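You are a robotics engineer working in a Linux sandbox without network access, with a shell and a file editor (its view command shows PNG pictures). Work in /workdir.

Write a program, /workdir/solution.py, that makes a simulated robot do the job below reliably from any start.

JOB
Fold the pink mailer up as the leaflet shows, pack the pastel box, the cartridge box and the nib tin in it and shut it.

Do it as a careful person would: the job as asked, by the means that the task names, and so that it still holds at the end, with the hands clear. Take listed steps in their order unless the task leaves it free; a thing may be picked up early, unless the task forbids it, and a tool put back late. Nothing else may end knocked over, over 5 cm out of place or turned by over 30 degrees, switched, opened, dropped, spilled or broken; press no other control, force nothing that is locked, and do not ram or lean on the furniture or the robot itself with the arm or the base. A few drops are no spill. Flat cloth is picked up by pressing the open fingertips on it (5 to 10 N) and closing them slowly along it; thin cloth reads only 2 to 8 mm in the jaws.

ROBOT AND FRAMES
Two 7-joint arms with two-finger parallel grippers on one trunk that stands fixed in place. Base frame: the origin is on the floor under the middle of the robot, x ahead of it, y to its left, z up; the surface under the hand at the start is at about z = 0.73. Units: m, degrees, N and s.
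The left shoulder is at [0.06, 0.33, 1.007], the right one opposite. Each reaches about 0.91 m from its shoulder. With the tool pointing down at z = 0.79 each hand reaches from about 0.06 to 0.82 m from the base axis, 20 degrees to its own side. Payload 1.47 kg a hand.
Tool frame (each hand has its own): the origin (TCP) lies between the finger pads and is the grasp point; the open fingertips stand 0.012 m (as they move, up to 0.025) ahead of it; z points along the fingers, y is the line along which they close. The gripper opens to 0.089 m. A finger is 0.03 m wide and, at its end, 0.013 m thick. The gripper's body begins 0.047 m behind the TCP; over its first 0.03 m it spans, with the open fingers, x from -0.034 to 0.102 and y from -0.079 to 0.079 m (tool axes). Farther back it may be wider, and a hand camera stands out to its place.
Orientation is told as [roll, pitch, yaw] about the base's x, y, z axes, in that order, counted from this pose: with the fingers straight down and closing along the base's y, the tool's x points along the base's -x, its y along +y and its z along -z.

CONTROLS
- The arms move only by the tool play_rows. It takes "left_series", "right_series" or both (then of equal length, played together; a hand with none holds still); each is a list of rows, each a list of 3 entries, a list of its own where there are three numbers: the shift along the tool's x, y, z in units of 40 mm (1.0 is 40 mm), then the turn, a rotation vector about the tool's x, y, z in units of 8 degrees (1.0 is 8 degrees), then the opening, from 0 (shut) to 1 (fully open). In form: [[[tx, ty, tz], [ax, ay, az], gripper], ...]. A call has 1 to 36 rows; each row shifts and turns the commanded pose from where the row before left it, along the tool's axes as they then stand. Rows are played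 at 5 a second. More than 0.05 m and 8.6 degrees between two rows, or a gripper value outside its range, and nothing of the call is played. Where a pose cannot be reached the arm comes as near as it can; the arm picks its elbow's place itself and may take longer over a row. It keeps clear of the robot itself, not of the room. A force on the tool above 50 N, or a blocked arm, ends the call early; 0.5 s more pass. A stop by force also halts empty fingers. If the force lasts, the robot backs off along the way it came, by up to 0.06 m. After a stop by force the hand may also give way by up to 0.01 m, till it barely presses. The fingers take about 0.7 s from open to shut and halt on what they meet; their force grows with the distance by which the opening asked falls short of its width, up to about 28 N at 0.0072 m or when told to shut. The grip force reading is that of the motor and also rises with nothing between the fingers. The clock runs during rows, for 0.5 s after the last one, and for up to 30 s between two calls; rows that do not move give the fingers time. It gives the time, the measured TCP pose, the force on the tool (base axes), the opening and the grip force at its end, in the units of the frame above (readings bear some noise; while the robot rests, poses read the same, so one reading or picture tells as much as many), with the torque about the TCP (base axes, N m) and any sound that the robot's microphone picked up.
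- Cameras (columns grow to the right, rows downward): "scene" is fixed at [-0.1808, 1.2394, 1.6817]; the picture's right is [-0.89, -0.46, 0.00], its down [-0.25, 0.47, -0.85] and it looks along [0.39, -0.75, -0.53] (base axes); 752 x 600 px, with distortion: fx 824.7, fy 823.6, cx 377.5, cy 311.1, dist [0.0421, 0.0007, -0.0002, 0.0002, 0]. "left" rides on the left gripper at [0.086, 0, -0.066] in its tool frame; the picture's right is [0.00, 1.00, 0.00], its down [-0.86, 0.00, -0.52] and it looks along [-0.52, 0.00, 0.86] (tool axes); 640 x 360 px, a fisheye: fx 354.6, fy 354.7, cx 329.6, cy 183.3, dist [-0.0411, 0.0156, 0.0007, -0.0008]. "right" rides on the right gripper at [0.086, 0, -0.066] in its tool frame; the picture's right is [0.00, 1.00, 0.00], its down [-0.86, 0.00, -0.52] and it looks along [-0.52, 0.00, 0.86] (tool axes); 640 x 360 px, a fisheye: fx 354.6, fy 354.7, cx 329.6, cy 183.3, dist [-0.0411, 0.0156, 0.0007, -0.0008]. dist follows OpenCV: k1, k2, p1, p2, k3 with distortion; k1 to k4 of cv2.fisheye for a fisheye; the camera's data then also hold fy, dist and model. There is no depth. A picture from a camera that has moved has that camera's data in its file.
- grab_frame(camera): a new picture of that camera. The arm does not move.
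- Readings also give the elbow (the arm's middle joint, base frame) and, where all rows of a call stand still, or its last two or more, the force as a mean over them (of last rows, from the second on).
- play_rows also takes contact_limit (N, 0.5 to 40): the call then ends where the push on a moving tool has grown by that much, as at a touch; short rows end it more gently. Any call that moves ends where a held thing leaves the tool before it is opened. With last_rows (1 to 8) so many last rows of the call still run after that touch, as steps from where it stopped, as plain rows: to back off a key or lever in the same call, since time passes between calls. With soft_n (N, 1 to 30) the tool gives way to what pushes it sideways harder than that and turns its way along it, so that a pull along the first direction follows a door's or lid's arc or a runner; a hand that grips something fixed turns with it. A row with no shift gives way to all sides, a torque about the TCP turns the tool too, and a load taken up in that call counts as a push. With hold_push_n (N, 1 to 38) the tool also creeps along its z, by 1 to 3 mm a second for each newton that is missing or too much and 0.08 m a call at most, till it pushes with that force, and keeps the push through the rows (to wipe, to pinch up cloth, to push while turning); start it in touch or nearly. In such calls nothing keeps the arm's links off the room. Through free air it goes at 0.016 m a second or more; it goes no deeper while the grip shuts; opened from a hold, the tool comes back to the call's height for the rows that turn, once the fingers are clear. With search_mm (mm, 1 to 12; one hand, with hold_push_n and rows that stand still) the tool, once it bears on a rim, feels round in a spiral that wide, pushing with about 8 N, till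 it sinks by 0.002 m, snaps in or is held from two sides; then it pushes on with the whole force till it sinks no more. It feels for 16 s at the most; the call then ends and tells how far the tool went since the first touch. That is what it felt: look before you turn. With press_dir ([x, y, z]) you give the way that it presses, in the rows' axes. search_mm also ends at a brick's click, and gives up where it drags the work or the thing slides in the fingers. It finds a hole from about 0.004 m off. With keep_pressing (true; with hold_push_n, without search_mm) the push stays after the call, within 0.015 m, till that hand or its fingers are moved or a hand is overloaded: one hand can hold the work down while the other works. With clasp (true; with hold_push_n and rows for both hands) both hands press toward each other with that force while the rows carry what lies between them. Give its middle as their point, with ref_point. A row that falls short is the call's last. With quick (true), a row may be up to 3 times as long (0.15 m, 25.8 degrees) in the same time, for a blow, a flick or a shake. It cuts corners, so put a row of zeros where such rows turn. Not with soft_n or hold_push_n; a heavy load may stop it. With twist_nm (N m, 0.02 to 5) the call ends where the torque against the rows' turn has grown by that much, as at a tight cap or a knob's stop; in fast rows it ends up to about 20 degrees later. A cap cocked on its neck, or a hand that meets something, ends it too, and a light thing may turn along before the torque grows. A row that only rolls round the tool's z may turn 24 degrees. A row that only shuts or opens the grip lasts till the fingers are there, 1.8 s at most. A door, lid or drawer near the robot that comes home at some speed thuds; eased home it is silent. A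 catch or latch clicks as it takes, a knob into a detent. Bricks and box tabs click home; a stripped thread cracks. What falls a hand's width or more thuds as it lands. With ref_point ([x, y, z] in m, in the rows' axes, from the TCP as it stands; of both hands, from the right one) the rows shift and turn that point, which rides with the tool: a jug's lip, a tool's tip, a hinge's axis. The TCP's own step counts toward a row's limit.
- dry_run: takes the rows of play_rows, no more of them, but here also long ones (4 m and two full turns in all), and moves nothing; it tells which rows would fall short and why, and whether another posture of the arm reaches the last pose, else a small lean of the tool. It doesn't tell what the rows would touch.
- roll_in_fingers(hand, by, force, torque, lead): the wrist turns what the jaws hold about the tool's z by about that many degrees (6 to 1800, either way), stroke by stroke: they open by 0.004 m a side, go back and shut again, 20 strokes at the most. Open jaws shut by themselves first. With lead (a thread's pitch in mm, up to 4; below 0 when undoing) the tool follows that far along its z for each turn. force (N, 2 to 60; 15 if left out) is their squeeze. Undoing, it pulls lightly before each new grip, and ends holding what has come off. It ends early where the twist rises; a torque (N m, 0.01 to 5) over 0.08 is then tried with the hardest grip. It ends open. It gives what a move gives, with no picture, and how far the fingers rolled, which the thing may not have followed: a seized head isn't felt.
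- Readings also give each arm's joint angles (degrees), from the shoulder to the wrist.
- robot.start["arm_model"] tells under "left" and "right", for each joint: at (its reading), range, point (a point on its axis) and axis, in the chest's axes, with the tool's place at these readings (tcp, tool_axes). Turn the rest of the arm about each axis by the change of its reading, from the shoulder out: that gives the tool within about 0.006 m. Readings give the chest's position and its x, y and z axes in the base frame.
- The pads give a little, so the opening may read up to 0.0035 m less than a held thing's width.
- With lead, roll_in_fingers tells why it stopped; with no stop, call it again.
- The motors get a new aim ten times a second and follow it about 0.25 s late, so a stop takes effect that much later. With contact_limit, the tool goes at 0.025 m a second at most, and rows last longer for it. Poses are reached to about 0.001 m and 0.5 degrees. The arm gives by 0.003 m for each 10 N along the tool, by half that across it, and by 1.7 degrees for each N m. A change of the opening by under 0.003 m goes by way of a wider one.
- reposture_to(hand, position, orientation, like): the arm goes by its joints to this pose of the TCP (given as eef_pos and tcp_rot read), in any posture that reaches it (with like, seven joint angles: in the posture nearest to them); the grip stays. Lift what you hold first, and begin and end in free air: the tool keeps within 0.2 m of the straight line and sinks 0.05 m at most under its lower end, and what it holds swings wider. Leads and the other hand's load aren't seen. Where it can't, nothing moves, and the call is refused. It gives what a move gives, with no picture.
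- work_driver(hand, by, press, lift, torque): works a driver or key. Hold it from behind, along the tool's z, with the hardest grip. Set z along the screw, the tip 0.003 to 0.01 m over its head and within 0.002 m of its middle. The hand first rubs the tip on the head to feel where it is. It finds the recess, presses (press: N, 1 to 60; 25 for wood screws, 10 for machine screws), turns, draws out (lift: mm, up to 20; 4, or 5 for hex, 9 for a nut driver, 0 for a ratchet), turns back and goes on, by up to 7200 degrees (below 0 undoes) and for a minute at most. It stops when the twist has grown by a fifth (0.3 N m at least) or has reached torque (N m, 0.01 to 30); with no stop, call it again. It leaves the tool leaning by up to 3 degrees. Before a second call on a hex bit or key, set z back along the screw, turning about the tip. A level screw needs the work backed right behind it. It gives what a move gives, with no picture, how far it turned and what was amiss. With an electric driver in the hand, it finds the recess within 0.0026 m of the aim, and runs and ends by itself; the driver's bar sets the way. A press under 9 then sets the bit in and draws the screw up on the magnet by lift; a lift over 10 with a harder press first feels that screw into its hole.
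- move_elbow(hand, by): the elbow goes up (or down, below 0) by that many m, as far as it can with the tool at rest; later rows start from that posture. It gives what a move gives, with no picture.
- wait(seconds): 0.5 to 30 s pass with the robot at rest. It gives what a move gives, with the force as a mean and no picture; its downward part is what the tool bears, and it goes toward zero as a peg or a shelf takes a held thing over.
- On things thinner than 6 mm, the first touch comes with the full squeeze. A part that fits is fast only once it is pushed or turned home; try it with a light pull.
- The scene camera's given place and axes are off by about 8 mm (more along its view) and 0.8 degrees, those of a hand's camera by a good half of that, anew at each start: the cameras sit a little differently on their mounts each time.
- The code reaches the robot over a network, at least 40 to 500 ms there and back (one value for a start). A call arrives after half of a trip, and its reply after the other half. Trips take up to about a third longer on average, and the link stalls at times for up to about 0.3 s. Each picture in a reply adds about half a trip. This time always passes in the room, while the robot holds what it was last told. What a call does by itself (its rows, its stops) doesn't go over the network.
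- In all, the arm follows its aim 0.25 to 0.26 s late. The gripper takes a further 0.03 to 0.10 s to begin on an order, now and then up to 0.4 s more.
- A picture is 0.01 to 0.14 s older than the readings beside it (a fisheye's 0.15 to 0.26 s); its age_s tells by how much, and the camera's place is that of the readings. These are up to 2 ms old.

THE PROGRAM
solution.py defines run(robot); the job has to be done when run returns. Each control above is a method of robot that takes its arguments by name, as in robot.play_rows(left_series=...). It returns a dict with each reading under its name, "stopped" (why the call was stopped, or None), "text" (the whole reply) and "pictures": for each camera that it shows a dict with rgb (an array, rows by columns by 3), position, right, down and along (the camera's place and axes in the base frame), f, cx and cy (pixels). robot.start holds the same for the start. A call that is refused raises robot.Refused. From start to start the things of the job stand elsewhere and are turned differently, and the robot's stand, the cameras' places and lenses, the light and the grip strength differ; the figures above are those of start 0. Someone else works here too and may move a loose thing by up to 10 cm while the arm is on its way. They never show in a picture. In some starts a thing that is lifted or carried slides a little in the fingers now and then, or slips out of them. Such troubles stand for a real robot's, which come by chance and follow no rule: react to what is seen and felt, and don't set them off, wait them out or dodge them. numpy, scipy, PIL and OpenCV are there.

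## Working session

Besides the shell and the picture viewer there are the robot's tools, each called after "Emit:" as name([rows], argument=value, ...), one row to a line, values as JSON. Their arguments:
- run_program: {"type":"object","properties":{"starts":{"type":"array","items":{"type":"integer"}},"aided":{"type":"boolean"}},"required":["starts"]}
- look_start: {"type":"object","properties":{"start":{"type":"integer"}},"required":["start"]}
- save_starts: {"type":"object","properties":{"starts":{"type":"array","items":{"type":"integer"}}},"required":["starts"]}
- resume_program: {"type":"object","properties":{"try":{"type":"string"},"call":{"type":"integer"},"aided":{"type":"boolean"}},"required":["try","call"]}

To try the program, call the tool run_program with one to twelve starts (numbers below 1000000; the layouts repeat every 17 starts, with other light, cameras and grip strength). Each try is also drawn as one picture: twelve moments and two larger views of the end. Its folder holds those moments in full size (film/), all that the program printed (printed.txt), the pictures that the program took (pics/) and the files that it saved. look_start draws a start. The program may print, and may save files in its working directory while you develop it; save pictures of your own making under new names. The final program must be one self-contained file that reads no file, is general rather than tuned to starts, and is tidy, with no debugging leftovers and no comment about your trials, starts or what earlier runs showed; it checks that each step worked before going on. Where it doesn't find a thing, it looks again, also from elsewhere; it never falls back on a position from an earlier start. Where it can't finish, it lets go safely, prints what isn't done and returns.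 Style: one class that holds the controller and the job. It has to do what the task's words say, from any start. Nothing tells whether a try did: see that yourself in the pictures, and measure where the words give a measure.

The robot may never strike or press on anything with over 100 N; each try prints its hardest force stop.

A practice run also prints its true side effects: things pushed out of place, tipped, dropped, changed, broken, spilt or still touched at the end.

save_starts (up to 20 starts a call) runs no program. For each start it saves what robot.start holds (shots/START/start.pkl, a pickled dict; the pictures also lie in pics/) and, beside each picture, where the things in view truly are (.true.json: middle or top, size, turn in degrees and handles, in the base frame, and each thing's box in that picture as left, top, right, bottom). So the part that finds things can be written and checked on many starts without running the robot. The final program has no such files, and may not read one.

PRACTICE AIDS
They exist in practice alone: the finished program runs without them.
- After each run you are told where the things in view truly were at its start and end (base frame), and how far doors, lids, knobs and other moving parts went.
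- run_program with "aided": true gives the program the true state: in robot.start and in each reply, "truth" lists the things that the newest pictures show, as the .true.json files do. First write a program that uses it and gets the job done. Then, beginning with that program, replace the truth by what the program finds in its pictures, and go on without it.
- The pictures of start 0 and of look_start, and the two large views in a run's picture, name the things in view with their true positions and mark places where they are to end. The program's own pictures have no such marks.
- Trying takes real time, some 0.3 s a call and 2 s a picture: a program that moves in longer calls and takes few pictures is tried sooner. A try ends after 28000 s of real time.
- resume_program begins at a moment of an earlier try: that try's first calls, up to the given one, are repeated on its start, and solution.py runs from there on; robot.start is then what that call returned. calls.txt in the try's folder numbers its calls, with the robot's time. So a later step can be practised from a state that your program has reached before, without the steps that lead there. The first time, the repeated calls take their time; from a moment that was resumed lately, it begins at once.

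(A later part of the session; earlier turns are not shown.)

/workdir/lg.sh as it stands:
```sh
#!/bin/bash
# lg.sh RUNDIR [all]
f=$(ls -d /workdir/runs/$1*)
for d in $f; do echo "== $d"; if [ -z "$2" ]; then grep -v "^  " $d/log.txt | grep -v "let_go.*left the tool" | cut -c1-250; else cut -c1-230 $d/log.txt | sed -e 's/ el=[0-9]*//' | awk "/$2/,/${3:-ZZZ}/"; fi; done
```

Emit:
run_program(starts=[18,19,21,23,25,26], aided=true)

```text
start 18: the program ran to its end; ended at 29 s after 13 calls; force stops 0; side effects: none; picture: runs/124_start18/film.png
truly, at the start (base frame, m): pink mailer middle [0.638, -0.341, 0.731], turned -170.0 degrees; pastel box middle [0.448, 0.005, 0.739], turned 169.0 degrees; pink mailer inside top [0.639, -0.345, 0.733], turned -170.0 degrees; cartridge box middle [0.75, -0.038, 0.738], turned -73.0 degrees; nib tin middle [0.592, -0.019, 0.738], turned -21.0 degrees; yellow art marker cap middle [0.478, 0.136, 0.74], turned 102.0 degrees; pink mailer right inner wall middle [0.464, -0.372, 0.731], turned to -0.0 degrees (shut 90.0, open 0.0); blue art marker cap middle [0.457, 0.186, 0.74], turned 102.0 degrees; pink mailer right wall top middle [0.493, -0.367, 0.731], turned to -0.0 degrees (shut 90.0, open 0.0); pink mailer right back ear middle [0.546, -0.434, 0.731], turned to 0.0 degrees (shut 90.0, open 0.0); pink mailer right outer wall middle [0.524, -0.361, 0.731], turned to -0.0 degrees (shut 90.0, open 0.0); album spacer middle [0.476, -0.595, 0.747], turned -90.0 degrees; pink mailer right lid wing middle [0.569, -0.508, 0.731], turned to 0.0 degrees (shut 90.0, open 0.0); album spacer middle [0.432, -0.595, 0.747], turned -90.0 degrees; album spacer middle [0.52, -0.595, 0.747], turned -90.0 degrees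; spacer rest middle [0.498, -0.595, 0.738], turned 0.0 degrees
truly, at the end (base frame, m): pink mailer middle [0.638, -0.341, 0.731], turned -170.0 degrees; pastel box middle [0.448, 0.005, 0.739], turned 169.0 degrees; pink mailer inside top [0.639, -0.345, 0.733], turned -170.0 degrees; cartridge box middle [0.75, -0.038, 0.738], turned -73.0 degrees; nib tin middle [0.592, -0.019, 0.738], turned -21.0 degrees; teal art marker cap middle [0.57, 0.139, 0.74], turned 82.0 degrees; orange art marker cap middle [0.586, 0.191, 0.74], turned 89.0 degrees; pink mailer front wall middle [0.625, -0.266, 0.731], turned to 0.0 degrees (shut 90.0, open 0.0); pink mailer right front ear middle [0.52, -0.286, 0.731], turned to -0.0 degrees (shut 90.0, open 0.0); yellow art marker cap middle [0.478, 0.136, 0.74], turned 102.0 degrees; purple art marker cap middle [0.58, 0.242, 0.74], turned 98.0 degrees; blue art marker cap middle [0.457, 0.186, 0.74], turned 102.0 degrees; pink mailer right outer wall middle [0.524, -0.361, 0.731], turned to -0.0 degrees (shut 90.0, open 0.0); pink mailer right wall top middle [0.493, -0.367, 0.731], turned to -0.0 degrees (shut 90.0, open 0.0); red art marker cap middle [0.467, 0.247, 0.74], turned 87.0 degrees; pink mailer left front ear middle [0.729, -0.249, 0.731], turned to -0.0 degrees (shut 90.0, open 0.0)
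truly, parts that move: pink mailer right inner wall turns from 90 (shut) to 0 (open) degrees: -0 at the start, -0 to -0 on the way, -0 at the end; pink mailer right wall top turns from 90 (shut) to 0 (open) degrees: -0 at the start, -0 to -0 on the way, -0 at the end; pink mailer right back ear turns from 90 (shut) to 0 (open) degrees: 0 at the start, 0 to 0 on the way, 0 at the end; pink mailer right outer wall turns from 90 (shut) to 0 (open) degrees: -0 at the start, -0 to -0 on the way, -0 at the end; pink mailer right lid wing turns from 90 (shut) to 0 (open) degrees: 0 at the start, 0 to 0 on the way, 0 at the end; pink mailer right front ear turns from 90 (shut) to 0 (open) degrees: -0 at the start, -0 to -0 on the way, -0 at the end; pink mailer front wall turns from 90 (shut) to 0 (open) degrees: 0 at the start, 0 to 0 on the way, 0 at the end; pink mailer left front ear turns from 90 (shut) to 0 (open) degrees: -0 at the start, -0 to -0 on the way, -0 at the end
FAILED laying the blank out RuntimeError('the blank is caught under the leaflet')

start 19: the program ran to its end; ended at 441 s after 157 calls; force stops 1, the hardest at 50 N; side effects: post box right dust is still touched; post box left inner is still touched; picture: runs/124_start19/film.png
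truly, at the start (base frame, m): pink mailer middle [0.591, -0.082, 0.731], turned 137.0 degrees; pastel box middle [0.474, 0.207, 0.739], turned 110.0 degrees; pink mailer inside top [0.588, -0.085, 0.733], turned 137.0 degrees; cartridge box middle [0.796, 0.192, 0.738], turned 99.0 degrees; nib tin middle [0.591, 0.153, 0.738], turned 88.0 degrees; pink mailer lid middle [0.487, -0.192, 0.731], turned to -0.0 degrees (shut 90.0, open 0.0); pink mailer back wall middle [0.538, -0.138, 0.731], turned to -0.0 degrees (shut 90.0, open 0.0); pink mailer right lid wing middle [0.416, -0.126, 0.731], turned to 0.0 degrees (shut 90.0, open 0.0); pink mailer right back ear middle [0.462, -0.064, 0.731], turned to 0.0 degrees (shut 90.0, open 0.0); pink mailer tuck flap middle [0.438, -0.244, 0.731], turned to -0.0 degrees (shut 90.0, open 0.0); pink mailer left lid wing middle [0.557, -0.259, 0.731], turned to 0.0 degrees (shut 90.0, open 0.0); pink mailer left back ear middle [0.616, -0.209, 0.731], turned to 0.0 degrees (shut 90.0, open 0.0); pink mailer right outer wall middle [0.506, -0.002, 0.731], turned to -0.0 degrees (shut 90.0, open 0.0); pink mailer right wall top middle [0.484, 0.019, 0.731], turned to -0.0 degrees (shut 90.0, open 0.0); pink mailer left outer wall middle [0.675, -0.161, 0.731], turned to -0.0 degrees (shut 90.0, open 0.0); yellow art marker cap middle [0.478, 0.286, 0.74], turned 102.0 degrees
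truly, at the end (base frame, m): pink mailer middle [0.418, 0.014, 0.732], turned -107.0 degrees; pastel box middle [0.685, 0.384, 0.739], turned -90.0 degrees; pink mailer inside top [0.422, 0.013, 0.733], turned -107.0 degrees; cartridge box middle [0.725, 0.211, 0.738], turned 91.0 degrees; nib tin middle [0.673, 0.293, 0.738], turned -90.0 degrees; pink mailer left wall top middle [0.46, 0.155, 0.731], turned to -0.0 degrees (shut 90.0, open 0.0); pink mailer right lid wing middle [0.52, -0.116, 0.788], turned to 6.1 degrees (shut 90.0, open 0.0); pink mailer left inner wall middle [0.469, 0.184, 0.731], turned to 0.1 degrees (shut 90.0, open 0.0); pink mailer left outer wall middle [0.452, 0.126, 0.732], turned to 0.0 degrees (shut 90.0, open 0.0); pink mailer right back ear middle [0.455, -0.107, 0.747], turned to -2.6 degrees (shut 90.0, open 0.0); pink mailer left front ear middle [0.396, 0.131, 0.757], turned to -13.7 degrees (shut 90.0, open 0.0); pink mailer left back ear middle [0.516, 0.096, 0.747], turned to -3.8 degrees (shut 90.0, open 0.0); pink mailer lid middle [0.548, -0.024, 0.786], turned to -12.7 degrees (shut 90.0, open 0.0); pink mailer right outer wall middle [0.385, -0.097, 0.732], turned to 0.5 degrees (shut 90.0, open 0.0); yellow art marker cap middle [0.478, 0.286, 0.74], turned 102.0 degrees; pink mailer right wall top middle [0.377, -0.126, 0.732], turned to -0.2 degrees (shut 90.0, open 0.0)
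truly, parts that move: pink mailer lid turns from 90 (shut) to 0 (open) degrees: -0 at the start, -12.7 to 0.2 on the way, -12.7 at the end; pink mailer back wall turns from 90 (shut) to 0 (open) degrees: -0 at the start, -0 to 0.5 on the way, 0.3 at the end; pink mailer right lid wing turns from 90 (shut) to 0 (open) degrees: 0 at the start, -0.2 to 9.4 on the way, 6.1 at the end; pink mailer right back ear turns from 90 (shut) to 0 (open) degrees: 0 at the start, -35.4 to 90.1 on the way, -2.6 at the end; pink mailer tuck flap turns from 90 (shut) to 0 (open) degrees: -0 at the start, -0 to 0.1 on the way, 0.1 at the end; pink mailer left lid wing turns from 90 (shut) to 0 (open) degrees: 0 at the start, 0 to 4.3 on the way, 4.3 at the end; pink mailer left back ear turns from 90 (shut) to 0 (open) degrees: 0 at the start, -16.9 to 0.3 on the way, -3.8 at the end; pink mailer right outer wall turns from 90 (shut) to 0 (open) degrees: -0 at the start, -1.2 to 0.5 on the way, 0.5 at the end
FAILED the back wall RuntimeError('the back wall would not stay up')

start 21: the program ran to its end; ended at 27 s after 13 calls; force stops 0; side effects: none; picture: runs/124_start21/film.png
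truly, at the start (base frame, m): pink mailer middle [0.539, -0.137, 0.731], turned -76.0 degrees; pastel box middle [0.48, 0.156, 0.739], turned 63.0 degrees; pink mailer inside top [0.543, -0.136, 0.733], turned -76.0 degrees; cartridge box middle [0.624, 0.083, 0.738], turned -16.0 degrees; nib tin middle [0.734, 0.051, 0.738], turned -31.0 degrees; pink mailer front wall middle [0.465, -0.156, 0.731], turned to 0.0 degrees (shut 90.0, open 0.0); pink mailer right front ear middle [0.491, -0.258, 0.731], turned to -0.0 degrees (shut 90.0, open 0.0); yellow art marker cap middle [0.478, 0.236, 0.74], turned 102.0 degrees; pink mailer left front ear middle [0.441, -0.052, 0.731], turned to -0.0 degrees (shut 90.0, open 0.0); pink mailer right outer wall middle [0.566, -0.25, 0.731], turned to -0.0 degrees (shut 90.0, open 0.0); pink mailer left inner wall middle [0.497, 0.034, 0.731], turned to -0.0 degrees (shut 90.0, open 0.0); pink mailer right wall top middle [0.574, -0.28, 0.731], turned to -0.0 degrees (shut 90.0, open 0.0); teal art marker cap middle [0.57, 0.239, 0.74], turned 82.0 degrees; pink mailer left wall top middle [0.504, 0.005, 0.731], turned to -0.0 degrees (shut 90.0, open 0.0); blue art marker cap middle [0.457, 0.286, 0.74], turned 102.0 degrees; pink mailer right inner wall middle [0.581, -0.309, 0.731], turned to -0.0 degrees (shut 90.0, open 0.0)
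truly, at the end (base frame, m): pink mailer middle [0.539, -0.137, 0.731], turned -76.0 degrees; pastel box middle [0.48, 0.156, 0.739], turned 63.0 degrees; pink mailer inside top [0.543, -0.136, 0.733], turned -76.0 degrees; cartridge box middle [0.624, 0.083, 0.738], turned -16.0 degrees; nib tin middle [0.734, 0.051, 0.738], turned -31.0 degrees; pink mailer right outer wall middle [0.566, -0.25, 0.731], turned to -0.0 degrees (shut 90.0, open 0.0); pink mailer right wall top middle [0.574, -0.28, 0.731], turned to -0.0 degrees (shut 90.0, open 0.0); pink mailer right inner wall middle [0.581, -0.309, 0.731], turned to -0.0 degrees (shut 90.0, open 0.0); pink mailer right back ear middle [0.637, -0.223, 0.731], turned to 0.0 degrees (shut 90.0, open 0.0); pink mailer right front ear middle [0.491, -0.258, 0.731], turned to -0.0 degrees (shut 90.0, open 0.0); pink mailer left inner wall middle [0.497, 0.034, 0.731], turned to -0.0 degrees (shut 90.0, open 0.0); teal art marker cap middle [0.57, 0.239, 0.74], turned 82.0 degrees; pink mailer left wall top middle [0.504, 0.005, 0.731], turned to -0.0 degrees (shut 90.0, open 0.0); pink mailer left back ear middle [0.586, -0.017, 0.731], turned to 0.0 degrees (shut 90.0, open 0.0); pink mailer back wall middle [0.613, -0.119, 0.731], turned to -0.0 degrees (shut 90.0, open 0.0); pink mailer front wall middle [0.465, -0.156, 0.731], turned to 0.0 degrees (shut 90.0, open 0.0)
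truly, parts that move: pink mailer front wall turns from 90 (shut) to 0 (open) degrees: 0 at the start, 0 to 0 on the way, 0 at the end; pink mailer right front ear turns from 90 (shut) to 0 (open) degrees: -0 at the start, -0 to -0 on the way, -0 at the end; pink mailer left front ear turns from 90 (shut) to 0 (open) degrees: -0 at the start, -0 to -0 on the way, -0 at the end; pink mailer right outer wall turns from 90 (shut) to 0 (open) degrees: -0 at the start, -0 to -0 on the way, -0 at the end; pink mailer left inner wall turns from 90 (shut) to 0 (open) degrees: -0 at the start, -0 to -0 on the way, -0 at the end; pink mailer right wall top turns from 90 (shut) to 0 (open) degrees: -0 at the start, -0 to -0 on the way, -0 at the end; pink mailer left wall top turns from 90 (shut) to 0 (open) degrees: -0 at the start, -0 to -0 on the way, -0 at the end; pink mailer right inner wall turns from 90 (shut) to 0 (open) degrees: -0 at the start, -0 to -0 on the way, -0 at the end
FAILED laying the blank out RuntimeError('the blank is caught under the leaflet')

start 23: the program ran to its end; ended at 31 s after 13 calls; force stops 0; side effects: none; picture: runs/124_start23/film.png
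truly, at the start (base frame, m): pink mailer middle [0.61, -0.076, 0.731], turned 153.0 degrees; pastel box middle [0.48, 0.109, 0.739], turned -24.0 degrees; pink mailer inside top [0.609, -0.079, 0.733], turned 153.0 degrees; cartridge box middle [0.742, 0.167, 0.738], turned -146.0 degrees; nib tin middle [0.595, 0.11, 0.738], turned 103.0 degrees; pink mailer tuck flap middle [0.508, -0.273, 0.731], turned to -0.0 degrees (shut 90.0, open 0.0); pink mailer lid middle [0.541, -0.21, 0.731], turned to -0.0 degrees (shut 90.0, open 0.0); pink mailer right lid wing middle [0.455, -0.166, 0.731], turned to 0.0 degrees (shut 90.0, open 0.0); pink mailer back wall middle [0.575, -0.144, 0.731], turned to -0.0 degrees (shut 90.0, open 0.0); pink mailer right back ear middle [0.482, -0.094, 0.731], turned to 0.0 degrees (shut 90.0, open 0.0); pink mailer left lid wing middle [0.627, -0.255, 0.731], turned to 0.0 degrees (shut 90.0, open 0.0); pink mailer left back ear middle [0.67, -0.191, 0.731], turned to 0.0 degrees (shut 90.0, open 0.0); pink mailer right outer wall middle [0.507, -0.022, 0.731], turned to -0.0 degrees (shut 90.0, open 0.0); yellow art marker cap middle [0.428, 0.236, 0.74], turned 102.0 degrees; blue art marker cap middle [0.407, 0.286, 0.74], turned 102.0 degrees; pink mailer right wall top middle [0.48, -0.008, 0.731], turned to -0.0 degrees (shut 90.0, open 0.0)
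truly, at the end (base frame, m): pink mailer middle [0.61, -0.076, 0.731], turned 153.0 degrees; pastel box middle [0.48, 0.109, 0.739], turned -24.0 degrees; pink mailer inside top [0.609, -0.079, 0.733], turned 153.0 degrees; cartridge box middle [0.742, 0.167, 0.738], turned -146.0 degrees; nib tin middle [0.595, 0.11, 0.738], turned 103.0 degrees; pink mailer lid middle [0.541, -0.21, 0.731], turned to -0.0 degrees (shut 90.0, open 0.0); pink mailer left lid wing middle [0.627, -0.255, 0.731], turned to 0.0 degrees (shut 90.0, open 0.0); pink mailer tuck flap middle [0.508, -0.273, 0.731], turned to -0.0 degrees (shut 90.0, open 0.0); pink mailer right front ear middle [0.551, 0.04, 0.731], turned to -0.0 degrees (shut 90.0, open 0.0); pink mailer back wall middle [0.575, -0.144, 0.731], turned to -0.0 degrees (shut 90.0, open 0.0); pink mailer left back ear middle [0.67, -0.191, 0.731], turned to 0.0 degrees (shut 90.0, open 0.0); teal art marker cap middle [0.52, 0.239, 0.74], turned 82.0 degrees; pink mailer right lid wing middle [0.455, -0.166, 0.731], turned to 0.0 degrees (shut 90.0, open 0.0); pink mailer front wall middle [0.645, -0.008, 0.731], turned to 0.0 degrees (shut 90.0, open 0.0); pink mailer right outer wall middle [0.507, -0.022, 0.731], turned to -0.0 degrees (shut 90.0, open 0.0); pink mailer right wall top middle [0.48, -0.008, 0.731], turned to -0.0 degrees (shut 90.0, open 0.0)
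truly, parts that move: pink mailer tuck flap turns from 90 (shut) to 0 (open) degrees: -0 at the start, -0 to -0 on the way, -0 at the end; pink mailer lid turns from 90 (shut) to 0 (open) degrees: -0 at the start, -0 to -0 on the way, -0 at the end; pink mailer right lid wing turns from 90 (shut) to 0 (open) degrees: 0 at the start, 0 to 0 on the way, 0 at the end; pink mailer back wall turns from 90 (shut) to 0 (open) degrees: -0 at the start, -0 to -0 on the way, -0 at the end; pink mailer right back ear turns from 90 (shut) to 0 (open) degrees: 0 at the start, 0 to 0 on the way, 0 at the end; pink mailer left lid wing turns from 90 (shut) to 0 (open) degrees: 0 at the start, 0 to 0 on the way, 0 at the end; pink mailer left back ear turns from 90 (shut) to 0 (open) degrees: 0 at the start, 0 to 0 on the way, 0 at the end; pink mailer right outer wall turns from 90 (shut) to 0 (open) degrees: -0 at the start, -0 to -0 on the way, -0 at the end
FAILED laying the blank out RuntimeError('the blank is caught under the leaflet')

start 25: the program ran to its end; ended at 855 s after 365 calls; force stops 0; side effects: none; picture: runs/124_start25/film.png
truly, at the start (base frame, m): pink mailer middle [0.353, -0.044, 0.731], turned -135.0 degrees; pastel box middle [0.279, 0.113, 0.739], turned 154.0 degrees; pink mailer inside top [0.356, -0.047, 0.733], turned -135.0 degrees; cartridge box middle [0.433, 0.189, 0.738], turned 19.0 degrees; nib tin middle [0.573, 0.104, 0.738], turned 36.0 degrees; teal art marker cap middle [0.42, 0.339, 0.74], turned 82.0 degrees; yellow art marker cap middle [0.328, 0.336, 0.74], turned 102.0 degrees; orange art marker cap middle [0.436, 0.391, 0.74], turned 89.0 degrees; blue art marker cap middle [0.307, 0.386,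 0.74], turned 102.0 degrees; purple art marker cap middle [0.43, 0.442, 0.74], turned 98.0 degrees; pink mailer lid middle [0.46, -0.151, 0.731], turned to -0.0 degrees (shut 90.0, open 0.0); red art marker cap middle [0.317, 0.447, 0.74], turned 87.0 degrees; pink mailer back wall middle [0.407, -0.098, 0.731], turned to -0.0 degrees (shut 90.0, open 0.0); pink mailer right lid wing middle [0.392, -0.22, 0.731], turned to 0.0 degrees (shut 90.0, open 0.0); pink mailer tuck flap middle [0.51, -0.201, 0.731], turned to -0.0 degrees (shut 90.0, open 0.0); pink mailer left front ear middle [0.375, 0.084, 0.731], turned to -0.0 degrees (shut 90.0, open 0.0)
truly, at the end (base frame, m): pink mailer middle [0.489, -0.018, 0.731], turned -88.0 degrees; pastel box middle [0.49, 0.026, 0.742], turned 177.0 degrees; pink mailer inside top [0.493, -0.018, 0.733], turned -88.0 degrees; cartridge box middle [0.482, -0.051, 0.741], turned 2.0 degrees; nib tin middle [0.478, -0.018, 0.751], turned 178.0 degrees; pink mailer tuck flap middle [0.444, -0.019, 0.841], turned to 61.6 degrees (shut 90.0, open 0.0); pink mailer lid middle [0.502, -0.017, 0.818], turned to 47.4 degrees (shut 90.0, open 0.0); pink mailer left lid wing middle [0.486, 0.059, 0.803], turned to 91.5 degrees (shut 90.0, open 0.0); pink mailer left wall top middle [0.487, 0.067, 0.787], turned to 79.8 degrees (shut 90.0, open 0.0); pink mailer front wall middle [0.441, -0.019, 0.759], turned to 91.4 degrees (shut 90.0, open 0.0); pink mailer right lid wing middle [0.491, -0.094, 0.803], turned to 91.8 degrees (shut 90.0, open 0.0); pink mailer left front ear middle [0.459, 0.066, 0.757], turned to 89.4 degrees (shut 90.0, open 0.0); pink mailer left outer wall middle [0.486, 0.071, 0.759], turned to 89.6 degrees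 (shut 90.0, open 0.0); pink mailer right wall top middle [0.492, -0.103, 0.787], turned to 83.1 degrees (shut 90.0, open 0.0); pink mailer back wall middle [0.538, -0.016, 0.759], turned to 91.0 degrees (shut 90.0, open 0.0); pink mailer right inner wall middle [0.492, -0.099, 0.761], turned to 96.1 degrees (shut 90.0, open 0.0)
truly, parts that move: pink mailer lid turns from 90 (shut) to 0 (open) degrees: -0 at the start, -4.4 to 81.6 on the way, 47.4 at the end; pink mailer back wall turns from 90 (shut) to 0 (open) degrees: -0 at the start, -0 to 92.9 on the way, 91 at the end; pink mailer right lid wing turns from 90 (shut) to 0 (open) degrees: 0 at the start, -0.1 to 172 on the way, 91.8 at the end; pink mailer tuck flap turns from 90 (shut) to 0 (open) degrees: -0 at the start, -0 to 112.1 on the way, 61.6 at the end; pink mailer left front ear turns from 90 (shut) to 0 (open) degrees: -0 at the start, -27.9 to 172 on the way, 89.4 at the end; pink mailer front wall turns from 90 (shut) to 0 (open) degrees: 0 at the start, -0.1 to 146.8 on the way, 91.4 at the end; pink mailer left outer wall turns from 90 (shut) to 0 (open) degrees: -0 at the start, -11.5 to 90.5 on the way, 89.6 at the end; pink mailer left wall top turns from 90 (shut) to 0 (open) degrees: -0 at the start, -0.4 to 83.5 on the way, 79.8 at the end
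FAILED shutting the lid RuntimeError('the lid would not stay shut')

start 26: the program ran to its end; ended at 30 s after 13 calls; force stops 0; side effects: none; picture: runs/124_start26/film.png
truly, at the start (base frame, m): pink mailer middle [0.509, -0.265, 0.731], turned -62.0 degrees; pastel box middle [0.488, 0.055, 0.739], turned -98.0 degrees; pink mailer inside top [0.512, -0.263, 0.733], turned -62.0 degrees; cartridge box middle [0.724, 0.031, 0.738], turned -136.0 degrees; nib tin middle [0.567, 0.03, 0.738], turned -179.0 degrees; pink mailer front wall middle [0.442, -0.3, 0.731], turned to 0.0 degrees (shut 90.0, open 0.0); pink mailer right front ear middle [0.492, -0.393, 0.731], turned to -0.0 degrees (shut 90.0, open 0.0); yellow art marker cap middle [0.429, 0.135, 0.74], turned 102.0 degrees; pink mailer left front ear middle [0.393, -0.206, 0.731], turned to -0.0 degrees (shut 90.0, open 0.0); pink mailer right outer wall middle [0.563, -0.367, 0.731], turned to -0.0 degrees (shut 90.0, open 0.0); blue art marker cap middle [0.407, 0.186, 0.74], turned 102.0 degrees; pink mailer right wall top middle [0.578, -0.394, 0.731], turned to -0.0 degrees (shut 90.0, open 0.0); teal art marker cap middle [0.52, 0.139, 0.74], turned 82.0 degrees; pink mailer right inner wall middle [0.592, -0.421, 0.731], turned to -0.0 degrees (shut 90.0, open 0.0); pink mailer left outer wall middle [0.455, -0.162, 0.731], turned to -0.0 degrees (shut 90.0, open 0.0); pink mailer back wall middle [0.577, -0.229, 0.731], turned to -0.0 degrees (shut 90.0, open 0.0)
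truly, at the end (base frame, m): pink mailer middle [0.509, -0.265, 0.731], turned -62.0 degrees; pastel box middle [0.488, 0.055, 0.739], turned -98.0 degrees; pink mailer inside top [0.512, -0.263, 0.733], turned -62.0 degrees; cartridge box middle [0.724, 0.031, 0.738], turned -136.0 degrees; nib tin middle [0.567, 0.03, 0.738], turned -179.0 degrees; teal art marker cap middle [0.52, 0.139, 0.74], turned 82.0 degrees; pink mailer back wall middle [0.577, -0.229, 0.731], turned to -0.0 degrees (shut 90.0, open 0.0); orange art marker cap middle [0.536, 0.191, 0.74], turned 89.0 degrees; pink mailer lid middle [0.643, -0.194, 0.731], turned to -0.0 degrees (shut 90.0, open 0.0); pink mailer right back ear middle [0.625, -0.323, 0.731], turned to 0.0 degrees (shut 90.0, open 0.0); pink mailer left back ear middle [0.526, -0.136, 0.731], turned to 0.0 degrees (shut 90.0, open 0.0); purple art marker cap middle [0.53, 0.242, 0.74], turned 98.0 degrees; pink mailer right lid wing middle [0.688, -0.279, 0.731], turned to 0.0 degrees (shut 90.0, open 0.0); pink mailer right outer wall middle [0.563, -0.367, 0.731], turned to -0.0 degrees (shut 90.0, open 0.0); yellow art marker cap middle [0.429, 0.135, 0.74], turned 102.0 degrees; pink mailer left lid wing middle [0.598, -0.108, 0.731], turned to 0.0 degrees (shut 90.0, open 0.0)
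truly, parts that move: pink mailer front wall turns from 90 (shut) to 0 (open) degrees: 0 at the start, 0 to 0 on the way, 0 at the end; pink mailer right front ear turns from 90 (shut) to 0 (open) degrees: -0 at the start, -0 to -0 on the way, -0 at the end; pink mailer left front ear turns from 90 (shut) to 0 (open) degrees: -0 at the start, -0 to -0 on the way, -0 at the end; pink mailer right outer wall turns from 90 (shut) to 0 (open) degrees: -0 at the start, -0 to -0 on the way, -0 at the end; pink mailer right wall top turns from 90 (shut) to 0 (open) degrees: -0 at the start, -0 to -0 on the way, -0 at the end; pink mailer right inner wall turns from 90 (shut) to 0 (open) degrees: -0 at the start, -0 to -0 on the way, -0 at the end; pink mailer left outer wall turns from 90 (shut) to 0 (open) degrees: -0 at the start, -0 to -0 on the way, -0 at the end; pink mailer back wall turns from 90 (shut) to 0 (open) degrees: -0 at the start, -0 to -0 on the way, -0 at the end
FAILED laying the blank out RuntimeError('the blank is caught under the leaflet')
```

```bash
cd /workdir; ./lg.sh 124_start19 | cut -c1-200 | tail -12; ./lg.sh 124_start19 "pinch_ear" | cut -c1-190 | head -22; ./lg.sh 124_start25 | cut -c1-220 | grep -v "^SEE.*q=0.9.*xx" | tail -62 | sed -e 's/ [rl]fe=.*//'
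```

```text
MARK after fold_front [] call 126 t 340.8 wall 289
SEE 132 r fold_back:1219 [468.9 -21.8 -89.2] err [-0.9 -0.3 -0.1] q=0.97/0.2 fw=89/88 rfe=-13/ lfe=-12/-13
!  148 right crank_back:978<fold_back:1226 right hand out of reach, approached as far as the arm can: row 32 (row 32: joint 2, 7 at its end (1 is at the shoulder); short by 0.004 m and 6.0 degrees)
!  150 right crank_back:978<fold_back:1228 right hand out of reach, approached as far as the arm can: row 1 (row 1: joint 2, 7 at its end (1 is at the shoulder); short by 0.005 m and 7.0 degrees)
!  151 right release_ear:984<fold_back:1229 right hand out of reach, approached as far as the arm can: row 4 (row 4: joint 2, 7 at its end (1 is at the shoulder); short by 0.008 m and 1.0 degrees)
!  153 right fly:384<fold_back:1231 right hand out of reach, approached as far as the arm can: row 17 (row 17: joint 7 at its end (1 is at the shoulder); short by 0.008 m and 22.0 degrees)
SEE 154 r fold_back:1231 [469.9 -13.  -83.2] err [11.5 57.5 23.6] q=0.41/1.6 fw=91/ bw=37/ l=-25/-13 rfe=-24/ rbe=-5/-3 rwi=/6 lfe=-12/-14 lbe=-11/-4
!  155 right fly:384<fold_back:1231 right hand out of reach, approached as far as the arm can: row 1 (row 1: joint 7 at its end (1 is at the shoulder); short by 0.033 m and 18.0 degrees)
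SEE 156 r fold_back:1231 [ 419.7   15.2 -106.7] err [-1.2  1.1 -0. ] q=0.89/0.3 fw=91/ bw=42/ l=-17/-13 rfe=-24/ rbe=-7/-3 rwi=/6 lfe=-12/-14 lbe=-6/-4
!  Traceback (most recent call last):
RuntimeError: the back wall would not stay up

== /workdir/runs/124_start19
  134 r t=360 meet_edge:924<pinch_ear:965 tip=[109.8  70.3   2.2] err=[-0.4 -0.4  2.7] F=[ 0.3 -2.2  5.9] gap=56.6 q=[-119, -37, 139, 116, 42, 42, -8] oF=[-0.5 -2.1 23.8]
  135 r t=363 meet_edge:925<pinch_ear:965 tip=[101.8  71.1   2.1] err=[2.5 0.3 2.5] F=[4.1 0.7 4.2] gap=56.8 q=[-118, -38, 139, 115, 42, 42, -7] oF=[-0.8 -2.  23.6]
  136 r t=364 meet_edge:932<pinch_ear:965 tip=[101.6  71.2   1.9] err=[3.8 0.4 2. ] F=[5.5 0.2 4.6] gap=57.1 q=[-118, -38, 139, 114, 42, 42, -7] oF=[-0.6 -1.9 23.7]
  137 r t=366 meet_edge:932<pinch_ear:965 tip=[101.4  71.3   1.9] err=[4.4 0.5 1.6] F=[ 6.9 -0.4  5.4] gap=57.6 q=[-118, -38, 138, 114, 42, 42, -7] oF=[-0.9 -1.9 23.6]
  138 r t=367 meet_edge:932<pinch_ear:965 tip=[101.5  71.3   1.9] err=[4.6 0.5 1.2] F=[ 6.7 -0.2  3.9] gap=57.2 q=[-118, -38, 139, 114, 42, 42, -7] oF=[-0.4 -2.1 23.4]
  139 r t=372 pinch_ear:966<fold_back:1220 tip=[59.5 70.8 23.1] err=[-0.5 -0.6  1.3] F=[1.4 0.1 0.4] gap=55.9 q=[-138, -58, 145, 70, 38, 92, 3] oF=[-0.6 -1.7 24.1]
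  140 r t=374 pinch_ear:969<fold_back:1220 tip=[85.1 70.8 21.4] err=[ 0.1 -0.1  1.5] F=[1.4 0.1 1.5] gap=2.8 q=[-138, -58, 145, 70, 35, 92, 3] oF=[-0.9 -2.1 23. ]
!  141 left let_go:941<fold_back:1224 stopped in row 6 (left hand): the held thing left the tool; the commanded pose is now the measured one
  141 l t=376 let_go:941<fold_back:1224 tip=[-44.7  27.1   9.7] err=[0. 0. 0.] F=[-1.4 -0.7  3.7] gap=11.9 q=[-104, -43, 126, 116, 77, 58, 65] oF=[0.  0.2 0.9]
  142 r t=378 let_go:941<fold_back:1224 tip=[85.2 70.6 21.3] err=[ 0.2 -0.2  1.4] F=[ 0.5 -0.6  1.7] gap=2.8 q=[-138, -58, 145, 70, 35, 92, 2] oF=[-0.  -0.7  3.2]
  143 l t=379 let_go:941<fold_back:1224 tip=[-85.8  36.8  98.3] err=[ 0.5  0.1 -0.8] F=[ 0.2 -0.4  0.4] gap=11.9 q=[-100, -32, 114, 118, 64, 64, 70] oF=[ 0.4 -0.   3.2]
  144 l t=382 fly:384<hold:394 tip=[-192.6   -0.2  100.4] err=[ 0.2 -0.2 -0. ] F=[-1.  -0.1  0. ] gap=0.0 q=[-79, -25, 92, 134, 49, 53, 72] oF=[ 0.5 -0.1  4.2]
  145 l t=386 hold:395<fold_back:1225 tip=[-171.9    0.9    5.4] err=[0.7 2.3 7.8] F=[ 1.6 -5.9 19.3] gap=0.0 q=[-98, -35, 118, 133, 67, 46, 62] oF=[-0.3  0.   2.5]
  146 l t=387 hold:401<fold_back:1225 tip=[-171.8    1.     5.3] err=[ 0.4  3.7 10.6] F=[ 0.8 -6.3 26.6] gap=0.0 q=[-98, -35, 118, 133, 67, 46, 62] oF=[0.2 0.7 2.2]
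  147 l t=388 hold:401<fold_back:1225 tip=[-171.9    1.1    5.3] err=[ 0.2  5.2 11.1] F=[ 0.2 -2.3 25.3] gap=0.0 q=[-97, -35, 118, 133, 67, 45, 62] oF=[0.3 0.3 2.1]
!  148 right crank_back:978<fold_back:1226 right hand out of reach, approached as far as the arm can: row 32 (row 32: joint 2, 7 at its end (1 is at the shoulder); short by 0.004 m and 6.0 d
  148 r t=396 crank_back:978<fold_back:1226 tip=[101.6  36.8  24.1] err=[0. 0. 0.] F=[4.3 2.1 7.1] gap=3.4 q=[-97, -115, 91, 137, 154, 133, -176] oF=[-1.1 -1.6 25.2]
!  150 right crank_back:978<fold_back:1228 right hand out of reach, approached as far as the arm can: row 1 (row 1: joint 2, 7 at its end (1 is at the shoulder); short by 0.005 m and 7.0 deg
  150 r t=426 crank_back:978<fold_back:1228 tip=[101.6  36.1  23.8] err=[0. 0. 0.] F=[4.3 0.7 4.4] gap=3.4 q=[-96, -115, 92, 138, 155, 132, -176] oF=[-1.  -1.9 23.9]
!  151 right release_ear:984<fold_back:1229 right hand out of reach, approached as far as the arm can: row 4 (row 4: joint 2, 7 at its end (1 is at the shoulder); short by 0.008 m and 1.0 de
  151 r t=429 release_ear:984<fold_back:1229 tip=[108.4  36.3  36.2] err=[0. 0. 0.] F=[-0.8  0.5 -0.9] gap=29.7 q=[-98, -115, 90, 138, 154, 134, -176] oF=[-0.6 -2.5 24.3]
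MARK after prepare [] call 76 t 153.9 wall 122
SEE 78 r fold_front:1208 [313.3 -22.7 -91.8] err [-0.4  0.3  0.1] q=0.98/0.2 
SEE 84 r fold_front:1210 [313.2 -22.7 -91.8] err [-0.4  0.2  0.1] q=0.99/0.3 
SEE 93 r fold_front:1211 [316.  -23.6 -90. ] err [-0.4 -0.1  0.2] q=0.98/0.2 fw=89/88
SEE 98 l fold_front:1213 [316.7 -24.  -90.2] err [-0.1 -0.2  0.1] q=0.98/0.2 fw=89/88
SEE 104 r bring_box:1196<fold_front:1214 [392.4 -25.4 -90.1] err [-0.4  0.1  0.1] q=0.98/0.2 fw=92/88
MARK after fold_front [] call 105 t 239.2 wall 209
SEE 111 r fold_back:1219 [392.  -25.5 -90. ] err [-0.4 -0.2  0.2] q=0.98/0.2 fw=93/88
SEE 132 r fold_back:1231 [392.2 -25.1 -90.2] err [-0.5  0.1  0.1] q=0.98/0.2 fw=97/87 bw=88/88 l=0/
SEE 135 l fold_back:1234 [391.6 -25.6 -90.3] err [-0.  -0.4  0.1] q=0.96/0.2 fw=93/ bw=86/ l=2/1
SEE 141 r bring_box:1196<fold_back:1235 [479.9 -22.9 -89.9] err [-0.4 -0.2  0.1] q=0.98/0.2 fw=98/88 bw=84/ l=4/1
MARK after fold_back [] call 142 t 349.2 wall 321
SEE 148 r fold_ears:1239 [479.3 -22.9 -89.7] err [-0.1 -0.7  0.3] q=0.97/0.2 fw=100/84 bw=83/85 l=5/1
SEE 154 r fold_ears:1240 [480.2 -23.  -89.8] err [-0.2 -0.8  0.3] q=0.95/0.2 fw=102/84 bw=77/78 l=4/1
!  FOLD front wall 102 83.9
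SEE 159 r fold_ears:1241 [483.  -22.7 -89. ] err [ 0.2 -0.1  0.2] q=0.94/0.3 fw=82/84 bw=79/78 l=-1/1
SEE 164 l fold_ears:1244 [481.  -22.4 -88.7] err [-0.6 -1.2  0.2] q=0.95/0.2 fw=78/ bw=77/ l=8/1
MARK after fold_ears ['right'] call 165 t 400.7 wall 365
SEE 171 l fold_ears:1239 [480.7 -22.2 -88.7] err [-0.2 -1.3  0. ] q=0.93/0.2 fw=78/84 bw=76/78 l=11/1
SEE 177 l fold_ears:1240 [481.8 -22.  -88.6] err [ 0.  -0.5  0. ] q=0.92/0.2 fw=77/83 bw=77/80 l=13/1
SEE 182 l fold_ears:1241 [485.3 -23.  -89.9] err [0.  0.3 0.1] q=0.88/0.3 fw=80/82 bw=76/80 l=13/1
MARK after fold_ears ['left'] call 183 t 444.8 wall 405
SEE 189 l fold_side:1251 [481.7 -20.7 -87.8] err [-0.3 -0.4 -0. ] q=0.96/0.2 fw=79/82 bw=87/89 l=3/2
SEE 201 l fold_side:1252 [482.8 -21.9 -88.1] err [-0.9 -1.   0.3] q=0.93/0.4 fw=77/82 bw=85/87 l=5/1
!  FOLD right front ear 110 90.5
!  207 left latch_side:1080<fold_side:1253 heard: click
SEE 211 l fold_side:1253 [483.1 -21.1 -88.3] err [-0.9 -0.9 -0. ] q=0.98/0.3 fw=77/82 bw=83/86 l=9/1
SEE 216 r fold_side:1255 [482.4 -22.6 -88.4] err [-0.4  0.6  0.5] q=0.98/0.2 fw=83/ bw=85/ l=4/1
MARK after fold_side ['left'] call 217 t 522.5 wall 480
SEE 223 r fold_side:1251 [482.5 -22.9 -88.4] err [-0.1 -0.4  0.4] q=0.98/0.2 fw=82/82 bw=86/86 l=2/1
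SEE 233 r fold_side:1252 [483.2 -22.8 -88.8] err [-0.2 -0.7  0.1] q=0.93/0.4 fw=82/82 bw=86/86 l=2/1
!  239 right latch_side:1080<fold_side:1253 heard: click
SEE 243 r fold_side:1253 [485.3 -24.  -88.2] err [ 0.7 -0.7 -0.1] q=0.98/0.3 fw=83/83 bw=82/86 l=11/1
SEE 248 l fold_side:1255 [484.9 -22.3 -88.6] err [-1.  -0.4 -0.3] q=0.97/0.3 fw=83/ bw=82/ l=12/
MARK after fold_side ['right'] call 249 t 593.9 wall 551
SEE 254 l fold_lid_flaps:1260 [484.9 -21.1 -88.9] err [-0.9 -0.3 -0.3] q=0.95/0.3 fw=83/83 bw=82/86 l=12/1
SEE 268 l fold_lid_flaps:1267 [485.5 -21.8 -89. ] err [-1.2 -0.5 -0.2] q=0.95/0.3 fw=84/ bw=84/ l=6/ t=58/56
SEE 273 r fold_lid_flaps:1260 [485.8 -22.4 -89.1] err [ 0.4 -0.4  0. ] q=0.97/0.3 fw=82/83 bw=82/87 l=9/-1 t=58/56
SEE 283 r fold_lid_flaps:1267 [486.1 -21.8 -89. ] err [ 0.5 -0.6  0. ] q=0.94/0.3 fw=84/ bw=83/ l=9/ t=58/56
MARK after fold_lid_flaps [] call 284 t 691.9 wall 638
SEE 290 l pack:1288 [486.4 -20.9 -89. ] err [-0.4 -0.6 -0.2] q=0.93/0.3 fw=83/83 bw=83/88 l=8/-1 t=58/56
!  FOLD right front ear 108 89.4
THING 292 pastel box pick:684<pack_thing:1273 [515.9 265.3  90.3] 0.97 ([0.516, 0.267, 0.739], 90.0, 0)
INHAND 299 pastel box off [ 3.   0.1 -2.8] yaw 0 tilt 0
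THING 304 pastel box packed_at:753<pack_thing:1276 [490.5  -5.9   1.6] 0.95 ([0.488, -0.006, 0.742], -179.0, 0)
SEE 310 l pack:1288 [487.5 -20.4 -88.8] err [-0.6 -0.6  0. ] q=0.95/0.3 fw=83/83 bw=83/88 l=6/-1 t=58/55
!  FOLD right wall top 103 83.3
THING 312 cartridge box pick:684<pack_thing:1273 [421.1 264.6  90.8] 0.96 ([0.421, 0.265, 0.738], -90.0, 0)
INHAND 319 cartridge box off [ 0.7 -0.  -1.7] yaw 0 tilt 0
THING 324 cartridge box packed_at:753<pack_thing:1276 [481.3 -41.9   1.4] 0.97 ([0.48, -0.041, 0.741], 1.0, 0)
SEE 330 l pack:1288 [487.9 -20.  -88.6] err [-1.  -1.  -0.1] q=0.94/0.3 fw=83/83 bw=83/87 l=7/-1 t=58/55
!  FOLD left wing 112 91.5
THING 332 nib tin pick:684<pack_thing:1273 [617.1 232.1  90.6] 0.91 ([0.618, 0.235, 0.738], 90.0, 0)
INHAND 339 nib tin off [ 2.8  0.  -0.8] yaw 0 tilt 0
THING 344 nib tin packed_at:753<pack_thing:1276 [481.7 -21.3  -2.4] 0.95 ([0.478, -0.021, 0.752], 177.0, 38)
MARK after pack [] call 345 t 817.4 wall 779
SEE 347 l shut:1292 [488.3 -20.4 -88.6] err [-0.4 -0.5 -0.3] q=0.93/0.3 fw=83/82 bw=83/87 l=7/-1 t=58/55
!  357 left shut_lid:1174<shut:1293 stopped in row 5 (left hand): the held thing left the tool; the commanded pose is now the measured one
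SEE 364 r shut:1295 [488.8 -18.  -88.4] err [ 0.2 -0.2 -0.4] q=0.95/0.3 fw=89/91 bw=90/91 l=48/47 t=63/62
!  Traceback (most recent call last):
RuntimeError: the lid would not stay shut
```

```bash
cd /workdir; ./lg.sh 124_start25 "THING 324" "ZZZ" | cut -c1-150 | sed -e 's/ q=\[.*//' | grep -v "^!  FOLD" | head -42; grep "^  [0-9]* r " runs/124_start19/log.txt | sed -e 's/tip=.* q=/q=/' -e 's/ oF.*//' | awk 'NR<8 || NR%8==0' | head -16; grep "^  [0-9]* l " runs/124_start19/log.txt | sed -e 's/tip=.* q=/q=/' -e 's/ oF.*//' | awk 'NR<5 || NR%8==0' | head -12
```

```text
== /workdir/runs/124_start25
THING 324 cartridge box packed_at:753<pack_thing:1276 [481.3 -41.9   1.4] 0.97 ([0.48, -0.041, 0.741], 1.0, 0)
  325 l t=777 fly:384<shove:767 tip=[ 21.5 -79.3 111.4] err=[0.2 0.7 1.4] F=[ 0.7 -0.1  0.1] gap=0.1
  326 l t=782 shove:768<pack_thing:1280 tip=[16.4 -4.4 22.5] err=[-0.8  3.   8.8] F=[-5.2 -2.3 13.1] gap=0.1
  327 l t=783 shove:770<pack_thing:1280 tip=[14.3 -7.3 33.2] err=[0.8 0.  2.5] F=[ 0.   0.5 -0.7] gap=0.1
  328 l t=785 leave_box:748<shove:771 tip=[ 14.1 -78.8 109.9] err=[ 0.6  1.2 -0.1] F=[-1.1 -0.2  0.4] gap=0.1
  329 l t=790 fly:384<pack:1288 tip=[-137.7  -69.1  199.7] err=[2.3 0.9 2.5] F=[ 0.1 -0.1 -0.1] gap=88.7
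SEE 330 l pack:1288 [487.9 -20.  -88.6] err [-1.  -1.  -0.1] q=0.94/0.3 fw=83/83 bw=83/87 l=7/-1 t=58/55 rfe=97/89 rbe=80/89 row=87/90 rwt=87/83 riw=9
  331 l t=794 fly:384<pick:684 tip=[-262.9  135.7  115.9] err=[ 1.  -0.2  1.9] F=[ 0.3  0.1 -0. ] gap=88.7
THING 332 nib tin pick:684<pack_thing:1273 [617.1 232.1  90.6] 0.91 ([0.618, 0.235, 0.738], 90.0, 0)
  333 l t=796 pick:690<pack_thing:1273 tip=[-259.3  135.4   30.7] err=[-0.5 -0.2  1.7] F=[-0.3  0.9  0. ] gap=57.9
  334 l t=797 pick:691<pack_thing:1273 tip=[-257.9  135.7   10.7] err=[0.9 0.1 1.7] F=[-0.6 -0.2  0.1] gap=57.9
  335 l t=799 pick:692<pack_thing:1273 tip=[-257.8  135.4   11.8] err=[ 1.2 -0.2  2.2] F=[ 0.3  0.2 -0.1] gap=36.1
  336 l t=800 pick:694<pack_thing:1273 tip=[-258.3  134.3   52.5] err=[ 0.8 -1.3  2.9] F=[ 0.1 -0.   0.1] gap=36.1
  337 l t=804 fly:384<stow:740 tip=[-235.6  -39.2   89.9] err=[-0.5  1.   2.7] F=[-0.5  0.4  0.1] gap=36.1
  338 l t=808 stow:741<pack_thing:1275 tip=[  5.7 -18.3  35. ] err=[ 0.6 -2.2  2.7] F=[-0.  -0.6 -1.1] gap=36.1
INHAND 339 nib tin off [ 2.8  0.  -0.8] yaw 0 tilt 0
  340 l t=810 set_down:702<stow:742 tip=[  5.2 -17.   29.3] err=[ 0.1 -0.9  3.5] F=[ 0.1 -0.5  2. ] gap=36.1
  341 l t=812 set_down:705<stow:742 tip=[  5.3 -17.   44.6] err=[ 0.1 -0.7  2.2] F=[-0.8 -0.3  0.4] gap=42.7
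  342 l t=814 leave_box:748<stow:743 tip=[  2.3 -80.5 113.3] err=[-2.8 -0.6  3.3] F=[ 1.1 -0.3  0.4] gap=42.7
  343 l t=816 fly:384<packed_at:753 tip=[ -3.3   9.9 219.6] err=[-3.3 -0.   2.5] F=[-0.2  0.5 -0.4] gap=88.4
THING 344 nib tin packed_at:753<pack_thing:1276 [481.7 -21.3  -2.4] 0.95 ([0.478, -0.021, 0.752], 177.0, 38)
MARK after pack [] call 345 t 817.4 wall 779
  346 l t=822 fly:384<shut:1292 tip=[-139.5  -70.6  199.7] err=[ 0.5 -0.7  2.6] F=[-0.3  0.1  0.1] gap=88.4
SEE 347 l shut:1292 [488.3 -20.4 -88.6] err [-0.4 -0.5 -0.3] q=0.93/0.3 fw=83/82 bw=83/87 l=7/-1 t=58/55 rfe=101/89 rbe=80/89 row=87/90 rwt=90/83 riw=
  348 l t=826 fly:384<shut_lid:1164 tip=[-21.7  49.7 183.4] err=[-0.2  0.6  4.6] F=[-0.3 -0.1  0.4] gap=88.4
  349 l t=829 shut_lid:1165<shut:1293 tip=[-25.  -19.8 119.6] err=[-0.5  2.2  5.1] F=[-0.4  2.3  2.4] gap=86.9
  350 l t=832 shut_lid:1166<shut:1293 tip=[-25.5  -4.7 104.8] err=[-0.7  9.2 14.2] F=[-3.3  9.4 12. ] gap=54.0
  351 l t=833 shut_lid:1167<shut:1293 tip=[-24.8 -16.   87. ] err=[ 0.2  4.7 16.3] F=[-7.   0.2 18.3] gap=51.9
  352 l t=836 shut_lid:1168<shut:1293 tip=[-23.7 -33.2  68.6] err=[0.9 1.7 6.6] F=[0.  1.4 5.6] gap=62.8
  353 l t=837 press:415<shut_lid:1169 tip=[-23.8 -32.7  67.9] err=[0.9 2.2 6.9] F=[-0.7  1.1  5.6] gap=62.8
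  354 l t=838 press:415<shut_lid:1169 tip=[-23.9 -32.2  66.9] err=[0.8 2.7 6.7] F=[-2.   1.7  6.1] gap=63.0
  355 l t=840 press:415<shut_lid:1169 tip=[-24.  -32.4  66.9] err=[0.7 2.5 7.5] F=[-0.8  1.5  6.5] gap=63.0
  356 l t=843 shut_lid:1173<shut:1293 tip=[-24.5 -25.   58.2] err=[ 0.3 -4.4  3. ] F=[ 0.1 -5.7  3.1] gap=65.2
!  357 left shut_lid:1174<shut:1293 stopped in row 5 (left hand): the held thing left the tool; the commanded pose is now the measured one
  357 l t=845 shut_lid:1174<shut:1293 tip=[-26.9 -30.   65.2] err=[0. 0. 0.] F=[-1.7 -2.1  2.2] gap=62.6
  358 r t=846 shut_lid:1174<shut:1293 tip=[97.2 -0.3 52.9] err=[-1.7  5.2 11.2] F=[-1.  -0.5 19.8] gap=57.8
  359 l t=848 shut_lid:1174<shut:1293 tip=[-22.8 -31.2 135.7] err=[ 2.1  0.8 -1.8] F=[-0.1 -0.1  0.6] gap=61.9
!  360 right let_go:941<shut:1294 stopped in row 6 (right hand): the held thing left the tool; the commanded pose is now the measured one
  360 r t=850 let_go:941<shut:1294 tip=[99.3 -0.1 56.6] err=[0. 0. 0.] F=[-0.4  0.6  0.1] gap=55.5
  361 l t=851 let_go:941<shut:1294 tip=[-25.2 -32.  136.8] err=[-0.3 -0.  -0.7] F=[-0.3  0.1  0. ] gap=61.9
  362 r t=852 let_go:941<shut:1294 tip=[130.5  -3.2 144.6] err=[-1.7 -2.2 -1.4] F=[ 0.3 -0.3 -0.4] gap=55.5
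  2 r t=6 fly:384<circle:536 q=[16, -39, 1, 138, 1, 80, -162] el=1267
  6 r t=16 fly:384<circle:536 q=[-39, -9, 47, 111, 7, 75, 96] el=1301
  10 r t=24 fly:384<circle:536 q=[-36, 12, 52, 95, -9, 78, 17] el=1286
  13 r t=34 fly:384<make_way:606 q=[-57, -30, 33, 131, 16, 75, 58] el=1282
  51 r t=110 fly:384<push_blank:903 q=[-24, 49, 42, 92, -38, 55, 75] el=1169
  52 r t=113 push_blank:904<place_blank:828 q=[-23, 51, 40, 92, -39, 53, 76] el=1161
  53 r t=121 push_blank:907<place_blank:828 q=[3, 67, 43, 60, -44, 67, 44] el=1084
  54 r t=128 push_blank:907<place_blank:828 q=[16, 69, 48, 59, -48, 69, 21] el=1078
  65 r t=162 fly:384<make_way:606 q=[-73, -37, 44, 130, 25, 79, 50] el=1264
  91 r t=234 fly:384<circle:536 q=[3, -34, 20, 147, 12, 66, -166] el=1279
  115 r t=289 meet_edge:932<raise_front:951 q=[-72, -44, 118, 133, 64, 36, 88] el=1202
  135 r t=363 meet_edge:925<pinch_ear:965 q=[-118, -38, 139, 115, 42, 42, -7] el=1214
  150 r t=426 crank_back:978<fold_back:1228 q=[-96, -115, 92, 138, 155, 132, -176] el=877
  1 l t=2 fly:384<circle:536 q=[44, -26, -4, 129, -2, 77, -139] el=1294
  5 l t=12 fly:384<circle:536 q=[14, 3, 13, 102, 0, 76, 117] el=1299
  9 l t=20 fly:384<circle:536 q=[9, 16, 17, 85, -5, 79, 26] el=1274
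  14 l t=37 fly:384<pick:684 q=[2, 55, 7, 58, 16, 55, 97] el=1132
  19 l t=45 pick:694<park:722 q=[1, 58, 7, 62, 18, 50, 92] el=1121
  30 l t=64 pick:692<park:722 q=[20, 33, -2, 107, 1, 40, 106] el=1225
  41 l t=86 pick:691<park:722 q=[10, 16, 6, 136, -4, 27, 129] el=1275
  57 l t=138 fly:384<overlook:600 q=[-26, -5, 52, 109, 4, 74, 114] el=1304
  73 l t=180 push_blank:909<place_blank:828 q=[-24, 19, 38, 134, -21, 33, 94] el=1274
  94 l t=240 fly:384<circle:536 q=[-81, -35, 88, 112, 37, 74, 85] el=1246
  123 l t=336 let_go:941<fold_front:1212 q=[-99, -33, 113, 118, 64, 65, 69] el=1242
  144 l t=382 fly:384<hold:394 q=[-79, -25, 92, 134, 49, 53, 72] el=1270
```

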